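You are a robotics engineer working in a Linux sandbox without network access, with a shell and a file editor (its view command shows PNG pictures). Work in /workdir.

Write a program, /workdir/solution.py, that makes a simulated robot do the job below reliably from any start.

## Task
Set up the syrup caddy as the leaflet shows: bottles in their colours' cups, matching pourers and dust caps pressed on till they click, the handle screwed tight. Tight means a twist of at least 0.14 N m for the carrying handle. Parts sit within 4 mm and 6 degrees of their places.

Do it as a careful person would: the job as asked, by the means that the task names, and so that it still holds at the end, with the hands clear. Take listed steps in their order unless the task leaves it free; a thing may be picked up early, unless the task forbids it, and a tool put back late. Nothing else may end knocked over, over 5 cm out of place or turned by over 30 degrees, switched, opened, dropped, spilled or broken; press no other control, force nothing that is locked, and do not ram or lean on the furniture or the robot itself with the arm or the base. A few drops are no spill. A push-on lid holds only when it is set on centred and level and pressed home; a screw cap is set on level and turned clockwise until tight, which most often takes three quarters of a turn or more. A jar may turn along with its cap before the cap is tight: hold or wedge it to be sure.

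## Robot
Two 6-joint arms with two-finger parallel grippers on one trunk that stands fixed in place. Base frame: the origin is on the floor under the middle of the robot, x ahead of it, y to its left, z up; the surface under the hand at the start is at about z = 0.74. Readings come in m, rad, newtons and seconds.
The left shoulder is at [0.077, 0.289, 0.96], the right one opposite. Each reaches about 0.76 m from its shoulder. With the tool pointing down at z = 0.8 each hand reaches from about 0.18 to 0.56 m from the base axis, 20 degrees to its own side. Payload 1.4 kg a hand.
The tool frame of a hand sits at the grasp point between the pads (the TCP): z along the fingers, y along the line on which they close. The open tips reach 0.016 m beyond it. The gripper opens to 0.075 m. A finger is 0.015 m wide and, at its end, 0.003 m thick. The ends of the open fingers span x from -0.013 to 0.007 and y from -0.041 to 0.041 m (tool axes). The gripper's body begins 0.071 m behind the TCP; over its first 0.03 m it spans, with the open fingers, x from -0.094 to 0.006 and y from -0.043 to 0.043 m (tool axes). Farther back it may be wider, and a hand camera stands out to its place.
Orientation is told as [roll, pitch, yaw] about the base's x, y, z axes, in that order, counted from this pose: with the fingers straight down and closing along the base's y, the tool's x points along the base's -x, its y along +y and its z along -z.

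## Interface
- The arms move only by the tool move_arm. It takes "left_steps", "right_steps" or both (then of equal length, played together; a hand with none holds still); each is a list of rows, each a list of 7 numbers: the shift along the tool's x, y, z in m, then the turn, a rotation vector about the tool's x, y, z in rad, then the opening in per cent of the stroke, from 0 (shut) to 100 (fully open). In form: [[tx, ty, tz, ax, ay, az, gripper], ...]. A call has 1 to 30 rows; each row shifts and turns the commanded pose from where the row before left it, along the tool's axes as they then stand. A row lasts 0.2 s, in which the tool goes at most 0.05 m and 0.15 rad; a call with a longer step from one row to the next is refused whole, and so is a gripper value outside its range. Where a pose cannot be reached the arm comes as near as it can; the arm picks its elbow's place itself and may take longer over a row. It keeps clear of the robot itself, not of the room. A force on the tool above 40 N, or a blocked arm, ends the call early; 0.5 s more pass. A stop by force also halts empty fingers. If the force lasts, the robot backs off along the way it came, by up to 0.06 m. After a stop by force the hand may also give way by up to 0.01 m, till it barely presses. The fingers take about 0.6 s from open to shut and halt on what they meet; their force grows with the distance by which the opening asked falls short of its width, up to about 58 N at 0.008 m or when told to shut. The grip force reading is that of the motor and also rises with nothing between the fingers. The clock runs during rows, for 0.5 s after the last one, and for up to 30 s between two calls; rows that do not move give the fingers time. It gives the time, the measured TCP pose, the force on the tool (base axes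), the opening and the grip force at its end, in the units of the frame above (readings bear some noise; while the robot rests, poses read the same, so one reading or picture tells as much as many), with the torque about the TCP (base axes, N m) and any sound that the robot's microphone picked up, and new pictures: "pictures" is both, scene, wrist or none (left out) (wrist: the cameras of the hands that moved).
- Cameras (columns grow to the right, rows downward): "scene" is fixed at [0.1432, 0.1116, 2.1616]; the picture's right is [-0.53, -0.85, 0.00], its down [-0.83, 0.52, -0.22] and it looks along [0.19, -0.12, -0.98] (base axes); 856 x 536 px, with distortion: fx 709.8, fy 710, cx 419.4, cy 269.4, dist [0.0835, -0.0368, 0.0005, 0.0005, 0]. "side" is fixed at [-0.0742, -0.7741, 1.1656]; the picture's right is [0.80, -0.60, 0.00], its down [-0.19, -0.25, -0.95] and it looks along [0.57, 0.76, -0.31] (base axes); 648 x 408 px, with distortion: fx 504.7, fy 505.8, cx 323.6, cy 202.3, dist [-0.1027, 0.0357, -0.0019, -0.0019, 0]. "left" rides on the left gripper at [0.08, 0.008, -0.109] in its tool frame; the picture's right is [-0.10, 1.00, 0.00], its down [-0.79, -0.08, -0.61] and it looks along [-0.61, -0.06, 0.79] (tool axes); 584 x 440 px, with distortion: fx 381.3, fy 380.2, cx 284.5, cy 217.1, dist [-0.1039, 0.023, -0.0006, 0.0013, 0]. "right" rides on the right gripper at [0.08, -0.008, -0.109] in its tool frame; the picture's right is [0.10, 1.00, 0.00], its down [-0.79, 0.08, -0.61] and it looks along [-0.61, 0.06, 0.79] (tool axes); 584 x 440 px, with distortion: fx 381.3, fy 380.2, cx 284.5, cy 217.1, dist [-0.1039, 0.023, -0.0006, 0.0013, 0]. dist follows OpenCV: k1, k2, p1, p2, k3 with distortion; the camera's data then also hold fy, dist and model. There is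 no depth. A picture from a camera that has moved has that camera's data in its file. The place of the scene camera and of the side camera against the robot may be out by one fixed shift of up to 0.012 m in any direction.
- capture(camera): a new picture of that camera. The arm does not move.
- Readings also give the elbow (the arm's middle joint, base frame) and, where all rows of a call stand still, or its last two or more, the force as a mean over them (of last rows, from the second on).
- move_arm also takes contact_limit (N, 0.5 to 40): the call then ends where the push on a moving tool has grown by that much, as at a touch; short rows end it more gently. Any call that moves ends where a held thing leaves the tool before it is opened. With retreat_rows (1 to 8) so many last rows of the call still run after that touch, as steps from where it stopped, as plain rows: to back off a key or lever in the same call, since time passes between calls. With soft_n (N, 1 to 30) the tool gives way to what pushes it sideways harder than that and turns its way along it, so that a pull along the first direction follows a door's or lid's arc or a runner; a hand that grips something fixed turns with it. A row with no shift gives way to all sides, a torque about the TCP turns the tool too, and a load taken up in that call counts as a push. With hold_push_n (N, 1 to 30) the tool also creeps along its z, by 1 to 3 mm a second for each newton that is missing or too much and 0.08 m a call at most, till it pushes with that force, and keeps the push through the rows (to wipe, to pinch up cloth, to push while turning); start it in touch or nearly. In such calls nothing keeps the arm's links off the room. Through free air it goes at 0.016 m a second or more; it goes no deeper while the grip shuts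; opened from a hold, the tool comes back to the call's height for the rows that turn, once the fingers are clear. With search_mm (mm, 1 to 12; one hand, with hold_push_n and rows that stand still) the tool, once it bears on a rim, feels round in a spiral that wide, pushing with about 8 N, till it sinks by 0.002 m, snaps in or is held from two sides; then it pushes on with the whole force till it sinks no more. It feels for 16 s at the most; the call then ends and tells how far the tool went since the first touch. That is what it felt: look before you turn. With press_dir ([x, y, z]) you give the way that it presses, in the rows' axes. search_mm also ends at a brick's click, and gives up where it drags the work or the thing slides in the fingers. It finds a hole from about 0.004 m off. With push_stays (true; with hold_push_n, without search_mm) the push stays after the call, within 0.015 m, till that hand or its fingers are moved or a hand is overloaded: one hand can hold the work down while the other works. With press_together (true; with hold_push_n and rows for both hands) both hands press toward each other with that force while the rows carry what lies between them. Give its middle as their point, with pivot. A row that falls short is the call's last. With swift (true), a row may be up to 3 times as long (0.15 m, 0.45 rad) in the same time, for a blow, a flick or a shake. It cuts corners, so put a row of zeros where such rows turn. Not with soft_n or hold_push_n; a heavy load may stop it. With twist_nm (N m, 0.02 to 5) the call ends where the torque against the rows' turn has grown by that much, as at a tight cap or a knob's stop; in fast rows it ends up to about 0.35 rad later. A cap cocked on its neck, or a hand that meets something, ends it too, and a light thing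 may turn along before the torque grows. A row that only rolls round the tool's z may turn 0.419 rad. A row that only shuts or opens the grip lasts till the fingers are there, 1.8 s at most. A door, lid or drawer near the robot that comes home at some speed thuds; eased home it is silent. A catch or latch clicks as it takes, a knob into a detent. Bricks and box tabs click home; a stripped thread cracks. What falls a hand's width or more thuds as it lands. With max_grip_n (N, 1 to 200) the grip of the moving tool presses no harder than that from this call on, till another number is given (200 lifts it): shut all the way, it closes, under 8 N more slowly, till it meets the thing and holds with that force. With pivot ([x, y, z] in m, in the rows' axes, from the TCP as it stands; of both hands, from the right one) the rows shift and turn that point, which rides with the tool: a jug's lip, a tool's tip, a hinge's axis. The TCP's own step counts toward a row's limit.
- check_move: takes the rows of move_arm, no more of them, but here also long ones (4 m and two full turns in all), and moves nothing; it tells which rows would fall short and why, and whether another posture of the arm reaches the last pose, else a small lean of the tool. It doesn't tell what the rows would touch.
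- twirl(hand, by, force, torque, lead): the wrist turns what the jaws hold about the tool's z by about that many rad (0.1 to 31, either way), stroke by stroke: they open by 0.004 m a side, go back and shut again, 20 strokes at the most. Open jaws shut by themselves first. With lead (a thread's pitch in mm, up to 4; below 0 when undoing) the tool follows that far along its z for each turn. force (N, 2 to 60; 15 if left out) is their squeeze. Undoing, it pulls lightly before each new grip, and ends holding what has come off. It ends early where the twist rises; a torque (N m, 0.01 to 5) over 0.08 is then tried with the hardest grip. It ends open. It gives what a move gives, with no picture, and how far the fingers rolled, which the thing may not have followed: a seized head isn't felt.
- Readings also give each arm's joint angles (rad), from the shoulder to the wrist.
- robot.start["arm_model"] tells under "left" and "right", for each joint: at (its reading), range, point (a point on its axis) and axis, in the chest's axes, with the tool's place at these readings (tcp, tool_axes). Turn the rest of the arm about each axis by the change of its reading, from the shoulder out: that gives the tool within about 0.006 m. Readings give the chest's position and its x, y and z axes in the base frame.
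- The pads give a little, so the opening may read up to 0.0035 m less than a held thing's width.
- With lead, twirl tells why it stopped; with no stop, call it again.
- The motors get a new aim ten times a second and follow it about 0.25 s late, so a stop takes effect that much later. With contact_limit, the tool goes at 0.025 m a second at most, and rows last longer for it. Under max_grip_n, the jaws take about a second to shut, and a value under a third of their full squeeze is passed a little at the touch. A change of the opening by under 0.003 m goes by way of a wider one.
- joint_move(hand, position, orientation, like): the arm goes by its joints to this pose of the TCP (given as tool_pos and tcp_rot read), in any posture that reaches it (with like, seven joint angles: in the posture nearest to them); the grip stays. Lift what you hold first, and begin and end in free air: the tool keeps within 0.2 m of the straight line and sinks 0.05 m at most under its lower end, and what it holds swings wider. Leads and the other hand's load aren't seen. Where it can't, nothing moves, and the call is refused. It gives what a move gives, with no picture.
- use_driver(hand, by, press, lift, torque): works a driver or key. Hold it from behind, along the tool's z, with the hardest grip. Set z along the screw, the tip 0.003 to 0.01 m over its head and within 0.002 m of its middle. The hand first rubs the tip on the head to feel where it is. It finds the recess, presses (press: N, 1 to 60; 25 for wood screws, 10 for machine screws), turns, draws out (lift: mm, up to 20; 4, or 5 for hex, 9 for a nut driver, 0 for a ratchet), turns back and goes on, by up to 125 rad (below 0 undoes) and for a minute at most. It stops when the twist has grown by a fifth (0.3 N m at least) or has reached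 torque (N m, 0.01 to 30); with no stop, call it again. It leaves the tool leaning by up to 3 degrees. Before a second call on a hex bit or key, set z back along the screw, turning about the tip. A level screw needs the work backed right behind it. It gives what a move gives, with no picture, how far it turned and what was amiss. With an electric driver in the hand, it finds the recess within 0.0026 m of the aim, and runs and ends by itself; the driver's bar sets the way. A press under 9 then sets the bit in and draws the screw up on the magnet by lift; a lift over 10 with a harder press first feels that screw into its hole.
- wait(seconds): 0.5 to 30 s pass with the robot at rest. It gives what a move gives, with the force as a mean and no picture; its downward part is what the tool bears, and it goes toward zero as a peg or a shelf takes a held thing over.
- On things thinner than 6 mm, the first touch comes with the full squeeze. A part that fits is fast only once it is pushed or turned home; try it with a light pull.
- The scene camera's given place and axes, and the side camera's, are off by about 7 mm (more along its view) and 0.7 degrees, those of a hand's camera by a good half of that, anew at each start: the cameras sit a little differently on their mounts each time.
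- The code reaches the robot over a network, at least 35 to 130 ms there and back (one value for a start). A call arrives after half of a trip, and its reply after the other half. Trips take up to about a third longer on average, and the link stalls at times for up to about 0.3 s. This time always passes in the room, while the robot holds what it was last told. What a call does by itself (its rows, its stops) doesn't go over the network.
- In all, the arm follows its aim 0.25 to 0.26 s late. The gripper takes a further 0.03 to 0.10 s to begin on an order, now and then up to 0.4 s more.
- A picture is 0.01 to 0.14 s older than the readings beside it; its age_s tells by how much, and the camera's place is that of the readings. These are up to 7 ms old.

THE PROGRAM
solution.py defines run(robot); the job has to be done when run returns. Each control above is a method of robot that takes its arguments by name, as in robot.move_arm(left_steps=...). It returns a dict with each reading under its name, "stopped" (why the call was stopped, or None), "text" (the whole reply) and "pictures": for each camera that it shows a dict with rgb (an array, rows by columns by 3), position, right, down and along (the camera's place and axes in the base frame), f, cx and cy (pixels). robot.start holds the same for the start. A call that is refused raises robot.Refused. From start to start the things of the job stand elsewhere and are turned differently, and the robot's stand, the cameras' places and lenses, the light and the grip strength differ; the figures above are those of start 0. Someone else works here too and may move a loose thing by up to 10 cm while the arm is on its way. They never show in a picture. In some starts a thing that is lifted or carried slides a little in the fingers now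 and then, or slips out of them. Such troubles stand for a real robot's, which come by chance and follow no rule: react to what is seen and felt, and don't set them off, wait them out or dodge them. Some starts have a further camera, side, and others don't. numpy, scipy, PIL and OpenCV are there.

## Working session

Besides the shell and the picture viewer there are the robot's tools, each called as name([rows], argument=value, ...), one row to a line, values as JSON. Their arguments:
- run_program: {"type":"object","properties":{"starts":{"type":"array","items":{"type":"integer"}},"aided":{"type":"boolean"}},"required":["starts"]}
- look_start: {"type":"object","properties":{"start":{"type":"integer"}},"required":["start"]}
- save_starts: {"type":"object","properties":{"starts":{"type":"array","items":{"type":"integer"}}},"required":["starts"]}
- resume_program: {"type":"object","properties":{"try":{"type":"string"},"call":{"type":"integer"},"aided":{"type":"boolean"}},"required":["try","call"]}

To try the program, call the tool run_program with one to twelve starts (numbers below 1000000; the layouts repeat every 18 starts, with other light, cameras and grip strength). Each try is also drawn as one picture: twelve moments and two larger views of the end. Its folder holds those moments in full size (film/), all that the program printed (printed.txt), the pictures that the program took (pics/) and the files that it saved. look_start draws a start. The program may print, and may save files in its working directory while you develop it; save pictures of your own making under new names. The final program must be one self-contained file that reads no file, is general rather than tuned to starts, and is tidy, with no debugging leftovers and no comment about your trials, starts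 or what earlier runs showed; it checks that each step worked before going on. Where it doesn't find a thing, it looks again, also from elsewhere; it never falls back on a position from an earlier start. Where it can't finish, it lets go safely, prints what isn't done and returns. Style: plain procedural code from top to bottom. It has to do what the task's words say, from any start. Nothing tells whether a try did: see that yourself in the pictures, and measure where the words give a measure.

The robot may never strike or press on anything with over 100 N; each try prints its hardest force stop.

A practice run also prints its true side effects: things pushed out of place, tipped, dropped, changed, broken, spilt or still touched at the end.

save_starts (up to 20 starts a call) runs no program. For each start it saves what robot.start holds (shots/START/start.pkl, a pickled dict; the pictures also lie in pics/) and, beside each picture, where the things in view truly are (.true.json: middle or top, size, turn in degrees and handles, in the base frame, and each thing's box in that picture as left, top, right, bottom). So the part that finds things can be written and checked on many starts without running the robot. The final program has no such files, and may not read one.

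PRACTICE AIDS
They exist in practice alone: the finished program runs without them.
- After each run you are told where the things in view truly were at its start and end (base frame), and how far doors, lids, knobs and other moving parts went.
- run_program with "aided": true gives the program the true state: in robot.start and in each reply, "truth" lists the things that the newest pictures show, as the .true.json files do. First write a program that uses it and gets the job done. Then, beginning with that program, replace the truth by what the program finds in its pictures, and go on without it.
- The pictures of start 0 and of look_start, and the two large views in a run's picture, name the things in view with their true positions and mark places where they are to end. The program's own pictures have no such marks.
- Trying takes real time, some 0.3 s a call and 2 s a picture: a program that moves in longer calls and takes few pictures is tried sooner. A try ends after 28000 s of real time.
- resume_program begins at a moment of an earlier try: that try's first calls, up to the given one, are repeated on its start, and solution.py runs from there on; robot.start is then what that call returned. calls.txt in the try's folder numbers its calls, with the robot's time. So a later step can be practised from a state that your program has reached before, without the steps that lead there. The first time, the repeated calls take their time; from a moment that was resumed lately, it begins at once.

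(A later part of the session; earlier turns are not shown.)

```bash
cd /workdir && cat build.py && wc -l src/* && cat src/a_head.py src/c_motion.py
```

```text
import sys,glob,re
src=''.join(open(f).read() for f in sorted(glob.glob('/workdir/src/[a-y]_*.py')))
if sys.argv[1:]==['final']:
    src=''.join(l for l in src.splitlines(True) if not l.rstrip().endswith('# dbg'))
    src=re.sub(r'(?m)^     (persist|for hand)',r'    \1',src)
else:
    src+=open('/workdir/src/z_dev.py').read()+''.join('\n\n'+open(f).read() for f in sys.argv[1:])
compile(src,'solution.py','exec');open('/workdir/solution.py','w').write(src);print(len(src.splitlines()),'lines')
  321 src/a_head.py
  572 src/b_vision.py
  183 src/c_motion.py
  614 src/d_skills.py
   79 src/e_job.py
   90 src/z_dev.py
 1859 total
"""Sets up the syrup caddy in the leaflet's order: bottles, pourers, dust caps, handle.

Every part of the kit is round, so it is described by its profile. One Kalman filter holds the
poses of all parts together with the errors of the arms and the cameras, and each picture refines
it by matching the parts' outlines. Lengths are in m and angles in rad unless told otherwise.
"""
import cv2
import numpy as np
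from scipy.ndimage import gaussian_filter1d
from scipy.optimize import linear_sum_assignment
from scipy.spatial.transform import Rotation

MM = 0.001
DEG = np.pi / 180
UP = np.array([0.0, 0.0, 1.0])
TOOL_DOWN = np.diag([-1.0, 1.0, -1.0])
HANDS = {"left": 1, "right": -1}
TABLE = 0.74
COLOURS = ["red", "green", "yellow", "blue", "purple"]

# Paints that are told by colour: lowest and highest hue (degrees) and least saturation.
PAINTS = {"red": (-20, 15, 0.4), "green": (75, 165, 0.25), "yellow": (36.5, 68, 0.55),
          "blue": (195, 244, 0.3), "purple": (252, 318, 0.22),
          "red syrup": (-22, 17, 0.24), "green syrup": (70, 170, 0.13), "yellow syrup": (35, 68, 0.3),
          "blue syrup": (195, 244, 0.2), "purple syrup": (252, 325, 0.13),
          "wood": (17, 38, 0.3), "knob": (-10, 34, 0.18)}

# Profiles in mm: radius, height and the paint up to the next point. "own" is the part's colour,
# "plain" shows by its contrast alone, and "glass" only hides what is behind it.
SHAPES = {
    "caddy": [[(106, 0, None), (106, 18, None), (104.7, 20.9, "wood"), (102, 22, "wood"), (0, 22, None)],
              [(11.7, 22, None), (11.7, 35.6, "plain"), (5.9, 35.6, None), (4, 33.6, None)]],
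    "cup": [[(27.1, 0, "own"), (27.2, 21.2, "own"), (26.9, 21.6, "own"), (24.4, 21.6, "own"),
             (23.2, 19.6, "own"), (23.2, 0, None)]],
    "bottle": [[(19, 3.6, "own syrup"), (19.7, 83.1, "own syrup"), (0, 83.1, None)],
               [(22.3, 29.1, "own"), (22.3, 32.8, "plain"), (22.3, 59.1, "own"), (22.3, 65.2, None)],
               [(0, 0, "glass"), (22, 0, "glass"), (22, 88, "glass"), (11.2, 108, "glass"),
                (12, 122, "glass"), (9, 122, None)]],
    "pourer": [[(0, 0, "plain"), (5.7, 0, "plain"), (6.1, 3.5, "plain"), (7.9, 6.5, None), (7.9, 19.8, None),
                (12.5, 19.8, "own"), (12.6, 30.4, "own"), (12.2, 31.2, "own"), (8.9, 31.4, "plain"),
                (4.7, 33, "plain"), (2.85, 69.5, "plain"), (0, 70, None)]],
    "cap": [[(0, 0, "own"), (7.9, 0, "own"), (7.7, 22.4, "own"), (5, 24.7, "own"), (0, 25, None)]],
    "handle": [[(0, 0, None), (3.9, 0, None), (3.9, 11.5, None), (5.9, 11.5, None), (5.9, 181, None),
                (9.9, 181, "knob"), (16.5, 184.2, "knob"), (16.5, 205.5, None), (8, 211, None), (0, 212, None)]],
    "sleeve": [[(9.4, 25, "plain"), (9.4, 79, "plain"), (7.5, 79, None)]],
    "rack": [],
}
# The room that each part takes up, as cylinders in mm: radius, foot and top.
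SOLIDS = {"caddy": [(106, 0, 22), (12, 22, 36)], "cup": [(27.3, 0, 22)],
          "bottle": [(22.3, 0, 95), (18, 95, 105), (12.5, 105, 122)],
          "pourer": [(9, 0, 20), (12.6, 20, 32), (4.7, 32, 70)], "cap": [(8, 0, 25)],
          "handle": [(6, 0, 178), (17, 178, 212)], "sleeve": [(9.4, 25, 79)], "rack": [],
          "hand": [(66, -100, 16), (48, -300, -100)], "camera": [(28, -28, 12)]}
WEIGHTS = {"bottle": 2.2, "handle": 2.2}
CUP_CIRCLE = 68 * MM
CADDY_RADIUS = 106 * MM
PITCH = 1.25 * MM
RACK_SIZE = np.array([325, 96, 30]) * MM
RACK_PITCH = 52 * MM
RACK_ROWS = {"pourer": 25 * MM, "cap": -25 * MM}
RACK_HEIGHTS = {"pourer": 10 * MM, "cap": 30 * MM, "handle": 5 * MM, "sleeve": 5 * MM}

# A finger's sections in mm, tool axes: z, least x and thickness. Its back lies at x = 7.
FINGER = [(16, 2, 3), (0, -9, 6.5), (-20, -27, 11.5), (-40, -52, 19), (-62, -92, 26)]
FINGERTIP = np.array([4.5, 1.5, 16.3]) * MM
STROKE = 0.075
JOINT_STIFFNESS = np.array([200, 200, 200, 17, 10, 10])

ARM = {}
NODE = {}
FILTER = {}


class Trouble(Exception):
    """A step did not work."""


# ---------------------------------------------------------------- geometry

def unit(v):
    return v / np.maximum(np.linalg.norm(v, axis=-1, keepdims=True), 1e-12)


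def turn(vector):
    return cv2.Rodrigues(np.array(vector, float))[0]


def turn_vector(matrix):
    return Rotation.from_matrix(matrix).as_rotvec()


def squared(axes):
    """The rotation nearest to three rounded axes."""
    return Rotation.from_matrix(np.transpose(axes)).as_matrix()


def heading(angle):
    return np.array([np.cos(angle), np.sin(angle), 0.0])


def frame(place=(0, 0, 0), axes=np.eye(3)):
    pose = np.eye(4)
    pose[:3, :3], pose[:3, 3] = axes, place
    return pose


def inverse(pose):
    return frame(-pose[:3, 3] @ pose[:3, :3], pose[:3, :3].T)


def carry(pose, points):
    return np.asarray(points) @ pose[:3, :3].T + pose[:3, 3]


def raised(pose, height):
    return frame(height * UP) @ pose


def gap(start, end):
    """Shift and turn, in base axes, that lead from one pose to another."""
    return np.r_[end[:3, 3] - start[:3, 3], turn_vector(end[:3, :3] @ start[:3, :3].T)]


def nudged(pose, step):
    return frame(pose[:3, 3] + step[:3], turn(step[3:]) @ pose[:3, :3])


def adjoint(pose):
    """Maps a small motion in a pose's own axes to one about the base's origin."""
    axes = pose[:3, :3]
    return np.block([[axes, np.cross(pose[:3, 3], axes.T).T], [np.zeros((3, 3)), axes]])


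def tool_pose(place, yaw, lean):
    """The tool closing along a level line, its fingers leaning out from straight down."""
    return frame(place, turn(yaw * UP) @ turn([0, -lean, 0]) @ TOOL_DOWN)


def tilt(pose):
    return np.arccos(np.clip(pose[2, 2], -1, 1))


# ---------------------------------------------------------------- the arms' kinematics

def forward(hand, joints):
    """The tool's pose, and how it moves with each joint."""
    arm = ARM[hand]
    axes, shift, points, lines = np.eye(3), np.zeros(3), [], []
    for point, line, angle in zip(arm["points"], arm["lines"], joints - arm["at"]):
        points.append(axes @ point + shift)
        lines.append(axes @ line)
        axes = axes @ turn(line * angle)
        shift = points[-1] - axes @ point
    pose = frame(shift, axes) @ arm["tool"]
    return pose, np.hstack([np.cross(lines, pose[:3, 3] - points), lines]).T


def solve_joints(hand, goal):
    """The joints' readings at a true pose, or None unless it lies well within the arm's reach."""
    joints, weight = ARM[hand]["joints"], np.array([1, 1, 1, 0.3, 0.3, 0.3])
    low, high = np.minimum(ARM[hand]["limits"][0], joints), np.maximum(ARM[hand]["limits"][1], joints)
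    for _ in range(12):
        pose, moves = forward(hand, joints + ARM[hand]["offsets"])
        miss, moves = gap(pose, goal) * weight, moves * weight[:, None]
        if np.linalg.norm(miss) < 0.05 * MM:
            return joints
        step = np.linalg.solve(moves.T @ moves + 1e-5 * np.eye(6), moves.T @ miss)
        joints = np.clip(joints + step / max(1, abs(step).max() / 0.5), low, high)
    return None


# ---------------------------------------------------------------- the filter
# A node is a pose relative to its parent, with six error terms: shift and turn in its own axes.

def add_node(name, parent, pose, spread, kind=None, colour=""):
    if name not in NODE:
        size = len(FILTER["cov"])
        FILTER["cov"] = np.pad(FILTER["cov"], (0, 6))
        NODE[name] = {"slot": slice(size, size + 6), "kind": kind, "colour": colour}
    NODE[name].update(parent=parent, pose=pose)
    slot = NODE[name]["slot"]
    FILTER["cov"][slot, :] = FILTER["cov"][:, slot] = 0
    loosen(name, spread)


def spread_of(level=0.0, height=0.0, lean=0.0, spin=0.0):
    """Standard deviations of a node from mm and degrees."""
    return np.array([level * MM, level * MM, height * MM, lean * DEG, lean * DEG, spin * DEG])


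def loosen(name, spread, about=None):
    """Makes a node less certain, in its own axes or in those of another pose."""
    ways = np.diag(spread) if about is None else adjoint(inverse(pose_of(name)) @ about) * spread
    slot = NODE[name]["slot"]
    FILTER["cov"][slot, slot] += ways @ ways.T


def pose_of(name):
    if name is None:
        return np.eye(4)
    above = ARM[name]["flange"] if name in ARM else pose_of(NODE[name]["parent"])
    return above @ NODE[name]["pose"]


def place_of(name):
    return pose_of(name)[:3, 3]


def lineage(name):
    return [] if name is None else [name] + lineage(NODE[name]["parent"])


def things():
    return [name for name in NODE if NODE[name]["kind"]]


def riders(bearer):
    """The things that move with a hand or with a thing, that one included."""
    return [name for name in things() if bearer in lineage(name)]


def motion_of(name):
    """How a node moves in the base frame with each of the filter's error terms."""
    moves = np.zeros((6, len(FILTER["cov"])))
    for link in lineage(name):
        moves[:, NODE[link]["slot"]] = adjoint(pose_of(link))
        if link in ARM:
            moves[:, NODE[link + " joints"]["slot"]] = ARM[link]["moves"]
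    return moves


def place_flange(hand):
    """Where the hand is by its readings and the joints' estimated offsets."""
    arm = ARM[hand]
    pose, moves = forward(hand, arm["joints"] + arm["offsets"])
    arm["flange"] = pose @ inverse(forward(hand, arm["joints"])[0]) @ arm["read"]
    arm["moves"] = adjoint(frame(pose[:3, 3])) @ moves


def correct(step):
    for node in NODE.values():
        part = step[node["slot"]]
        node["pose"] = node["pose"] @ frame(part[:3], turn(part[3:]))
    for hand, arm in ARM.items():
        arm["offsets"] = arm["offsets"] + step[NODE[hand + " joints"]["slot"]]
        place_flange(hand)


def attach(name, parent):
    """From now on the node rides with another parent."""
    pose, node = pose_of(name), NODE[name]
    change = np.eye(len(FILTER["cov"]))
    change[node["slot"]] = adjoint(inverse(pose)) @ (motion_of(name) - motion_of(parent))
    FILTER["cov"] = change @ FILTER["cov"] @ change.T
    node.update(parent=parent, pose=inverse(pose_of(parent)) @ pose)


def weigh_in(information, pull, done):
    """One pass of the iterated update. Gives the whole correction and the covariance after it."""
    cov = FILTER["cov"]
    cov = np.linalg.solve(np.eye(len(cov)) + cov @ information, cov)
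    total = cov @ (pull + information @ done)
    correct(total - done)
    return total, (cov + cov.T) / 2


def tell(rates, misses, spread):
    """Tells the filter how far some linear functions of its error terms are off."""
    rates = np.array(rates) / spread
    FILTER["cov"] = weigh_in(rates.T @ rates, rates.T @ misses / spread, np.zeros(rates.shape[1]))[1]


def take_readings(reply):
    """Keeps a reply's readings. What the offsets leave unexplained fades as an arm moves."""
    for hand, arm in ARM.items():
        joints = np.array(reply[hand + "_joint angles"])[arm["used"]]
        way = np.linalg.norm(joints - arm["joints"])
        axes = Rotation.from_euler("xyz", reply[hand + "_tcp_rot"]).as_matrix() @ TOOL_DOWN
        arm.update(joints=joints, read=frame(reply[hand + "_tool_pos"], axes),
                   opening=reply[hand + "_opening"], torque=np.array(reply[hand + "_torque"]),
                   force=np.array(reply.get(hand + "_mean force", reply[hand + "_ft_force"])))
        place_flange(hand)
        if way > 0.004:
            node, kept = NODE[hand], np.exp(-0.01 - way / 1.5)
            node["pose"] = nudged(np.eye(4), kept * gap(np.eye(4), node["pose"]))
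            FILTER["cov"][node["slot"], :] *= kept
            FILTER["cov"][:, node["slot"]] *= kept
            loosen(hand, spread_of(1, 1, 0.25, 0.25) * np.sqrt(1 - kept ** 2))


def begin(start):
    """Sets up the arms' models and the filter."""
    for table in (ARM, NODE, FILTER):
        table.clear()
    FILTER["cov"] = np.zeros((0, 0))
    chest = frame(start["chest position"], squared(start["chest axes"]))
    for hand in HANDS:
        model = start["arm_model"][hand]
        low, high = np.array(model["range"]).T
        used = high > low
        low, high = low[used] + 0.08, high[used] - 0.08
        low[2], high[3] = max(low[2], 0.55), high[3] - 0.07
        ARM[hand] = {"used": used, "limits": (low, high), "at": np.array(model["at"])[used],
                     "points": carry(chest, model["point"])[used],
                     "lines": unit(np.array(model["axis"])[used] @ chest[:3, :3].T),
                     "tool": chest @ frame(model["tcp"], squared(model["tool_axes"])),
                     "joints": np.array(start[hand + "_joint angles"])[used],
                     "offsets": np.zeros(6), "grip": STROKE}
    take_readings(start)
    add_node("scene camera", None, camera_pose(start["pictures"]["scene"]), spread_of(11, 15, 0.7, 0.7))
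    for hand, arm in ARM.items():
        arm["aim"] = arm["read"]
        mount = inverse(arm["read"]) @ camera_pose(start["pictures"][hand])
        add_node(hand + " joints", None, np.eye(4), np.full(6, 0.04))
        add_node(hand, None, np.eye(4), spread_of(1, 1, 0.25, 0.25))
        add_node(hand + " camera", hand, mount, spread_of(3, 6, 0.4, 0.4))
        # The joints' offsets turn the tool by degrees but shift it by millimetres only.
        shifts, slot = forward(hand, arm["joints"])[1][:3] / (8 * MM), NODE[hand + " joints"]["slot"]
        FILTER["cov"][slot, slot] = np.linalg.inv(np.eye(6) / 0.04 ** 2 + shifts.T @ shifts)




# ---------------------------------------------------------------- room to move

ROOM = 18 * MM


def hull(hand, opening):
    """Points all over a hand, in tool axes."""
    points = []
    for piece in hand_pieces(hand, opening):
        block = piece.reshape(2, 2, 2, 3)
        for axis in range(3):
            near, far = np.moveaxis(block, axis, 0)
            block = np.linspace(near, far, 2 + int(abs(far - near).max() / (12 * MM)), axis=axis)
        points.append(block.reshape(-1, 3))
    return np.vstack(points)


def skin(name):
    """Points all over a part, in its own frame."""
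    return np.vstack([circle(radius, 12, height * UP) for radius, foot, top in SOLIDS[NODE[name]["kind"]]
                      for height in np.linspace(foot, top, 2 + int((top - foot) / 15))]) * MM


def obstacles(hand, spared=()):
    """The other hand and the things that this one doesn't hold, each as its kind and the inverse of its pose."""
    other, = set(HANDS) - {hand}
    return ([(NODE[name]["kind"], inverse(pose_of(name))) for name in things() if name not in [*spared, *riders(hand)]]
            + [("hand", inverse(pose_of(other) @ frame([-44 * MM, 0, 0]))), ("camera", inverse(pose_of(other + " camera")))])


def clearance(points, around):
    """How near some points come to the table or to any obstacle, as far as that matters."""
    least = min(points[:, 2].min() - TABLE, 2 * ROOM)
    middle = points.mean(0)
    extent = np.linalg.norm(points - middle, axis=1).max()
    for kind, back in around:
        if kind not in ("rack", "caddy", "hand") and np.hypot(*carry(back, middle)[:2]) > extent + least + 30 * MM:
            continue
        local = carry(back, points)
        if kind == "rack":
            outside = abs(local - UP * RACK_SIZE[2] / 2) - RACK_SIZE / 2
            least = min(least, (np.linalg.norm(np.maximum(outside, 0), axis=1) + np.minimum(outside.max(1), 0)).min())
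        away = np.hypot(local[:, 0], local[:, 1])
        for radius, foot, top in SOLIDS[kind]:
            if away.min() - radius * MM < least:
                out, over = away - radius * MM, abs(local[:, 2] - (foot + top) * MM / 2) - (top - foot) * MM / 2
                least = min(least, np.where((out > 0) & (over > 0), np.hypot(out, over), np.maximum(out, over)).min())
    return least


def bearing_of(hand, place):
    away = place - ARM[hand]["points"][0]
    return np.arctan2(away[1], away[0])


def reachable(hand, pose):
    return solve_joints(hand, pose) is not None


def drawn_in(hand, pose):
    """The pose, moved toward the shoulder as far as the arm's reach asks for."""
    for _ in range(25):
        if reachable(hand, pose):
            break
        pose = frame(-10 * MM * heading(bearing_of(hand, pose[:3, 3]))) @ pose
    return pose


def between(start, end, step):
    """Poses along the straight way, at most a step apart. A turn counts with a lever of 0.3 m."""
    way = gap(start, end)
    count = int(max(np.linalg.norm(way[:3]), 0.3 * np.linalg.norm(way[3:])) / step) + 1
    return [nudged(start, way * (k + 1) / count) for k in range(count)]


def ways(hand, start, goal):
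    """Ways to a goal, the lowest first: straight, over a height, or there also bent toward the shoulder."""
    yield [goal]
    for height in np.arange(max(start[2, 3], goal[2, 3]), TABLE + 0.46, 20 * MM):
        first, last = (drawn_in(hand, raised(pose, height - pose[2, 3])) for pose in (start, goal))
        yield [first, last, goal]
        for share in (0, 0.5, 1):
            bend = nudged(first, share * gap(first, last))
            yield [first, frame(-70 * MM * heading(bearing_of(hand, bend[:3, 3]))) @ bend, last, goal]


def plan_way(hand, goal):
    """Poses that lead to a goal past everything, with what the hand holds."""
    start, around = pose_of(hand), obstacles(hand)
    points = np.vstack([hull(hand, max(ARM[hand]["opening"], ARM[hand]["grip"]))]
                       + [carry(inverse(start) @ pose_of(name), skin(name)) for name in riders(hand)])
    ends = [(pose[:3, 3], clearance(carry(pose, points), around)) for pose in (start, goal)]

    def better(best, way):
        """Of the best so far and another way, the one that lacks the lesser share of the room wanted."""
        lack, poses = 0, [pose for pair in zip([start] + way, way) for pose in between(*pair, 15 * MM)]
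        for pose in poses:
            wanted = min([ROOM] + [room - 2 * MM + 0.1 * np.linalg.norm(pose[:3, 3] - end) for end, room in ends])
            lack = max(lack, (wanted - clearance(carry(pose, points), around)) / (max(wanted, 0) + 4 * MM))
            if lack > best[0] - 0.02:
                return best
        return (lack, way) if all(reachable(hand, pose) for pose in way + poses[3:]) else best

    best, chance = (np.inf, [goal]), np.random.default_rng(0)
    for way in ways(hand, start, goal):
        best = better(best, way)
        if best[0] < 0.05:
            break
    for _ in range(300):
        if best[0] > 0.2:
            bends = [nudged(pose, chance.normal(size=6) * spread_of(15, 12, 0, 5)) for pose in best[1][:-1]]
            best = better(best, bends + [goal])
    note("way", hand, round(best[0], 2), [p[:3, 3].round(3).tolist() for p in best[1]])  # dbg
    if best[0] > 0.6:
        raise Trouble(f"the {hand} hand has no free way")
    return best[1]


# ---------------------------------------------------------------- moving

def command(robot, hand, aims, step=10 * MM, **options):
    """Leads the commanded pose through some poses, a step to a row. Gives the replies' text."""
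    arm, rows, text = ARM[hand], [], ""
    for aim in aims + [aims[-1]]:
        for pose in between(arm["aim"], aim, step):
            row = gap(arm["aim"], pose).reshape(2, 3) @ arm["aim"][:3, :3]
            rows.append(row.ravel().tolist() + [100 * arm["grip"] / STROKE])
            arm["aim"] = nudged(arm["aim"], gap(arm["aim"], pose))
    for first in range(0, len(rows), 30):
        reply = robot.move_arm(**{hand + "_steps": rows[first:first + 30]}, **options)
        take_readings(reply)
        text += reply["text"]
        if reply["stopped"] or "out of reach" in reply["text"]:
            arm["aim"] = arm["read"]
            raise Trouble(f"the {hand} arm stopped: {reply['stopped'] or 'out of reach'}")
    return text


def aim_for(hand, pose):
    """The pose to command for a true one, allowing for the joints' offsets and for the hand's load."""
    joints, weight = solve_joints(hand, pose), sum(WEIGHTS.get(NODE[name]["kind"], 0) for name in riders(hand))
    if joints is None:
        raise Trouble(f"out of the {hand} arm's reach")
    return forward(hand, joints + weight * forward(hand, joints)[1][2] / JOINT_STIFFNESS)[0]


def move(robot, hand, poses, step=10 * MM, **options):
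    return command(robot, hand, [aim_for(hand, pose) for pose in poses], step, **options)


def travel(robot, hand, goal):
    move(robot, hand, plan_way(hand, goal), 25 * MM if riders(hand) else 40 * MM)


def shift(robot, hand, way, about=None):
    """Moves the commanded pose by a shift and by a turn about some point."""
    pivot = frame(ARM[hand]["aim"][:3, 3] + (0 if about is None else about - place_of(hand)))
    return command(robot, hand, [nudged(pivot, way) @ inverse(pivot) @ ARM[hand]["aim"]], 5 * MM)


def settle(robot, hand, goal, point, tolerance):
    """Corrects what friction leaves over, till a point of the tool is where the goal has it."""
    for _ in range(7):
        miss = gap(pose_of(hand) @ frame(point), goal @ frame(point))
        if np.linalg.norm(miss * [1, 1, 0.5, 0.03, 0.03, 0.01]) < tolerance:
            break
        if np.linalg.norm(miss[:3]) > 15 * MM or np.linalg.norm(ARM[hand]["force"]) > 18:
            raise Trouble(f"something holds the {hand} hand off")
        shift(robot, hand, 0.8 * miss, carry(pose_of(hand), point))
    note("settled", _, (miss * 1e3).round(1))  # dbg


def set_grip(robot, hand, opening, force=200):
    ARM[hand]["grip"] = opening
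    return command(robot, hand, [ARM[hand]["aim"]], max_grip_n=force)


def park(robot, hand):
    goal = tool_pose([0.25, 0.42 * HANDS[hand], 1.03], 0, 20 * DEG)
    if len(between(pose_of(hand), goal, 30 * MM)) > 1:
        travel(robot, hand, goal)
```

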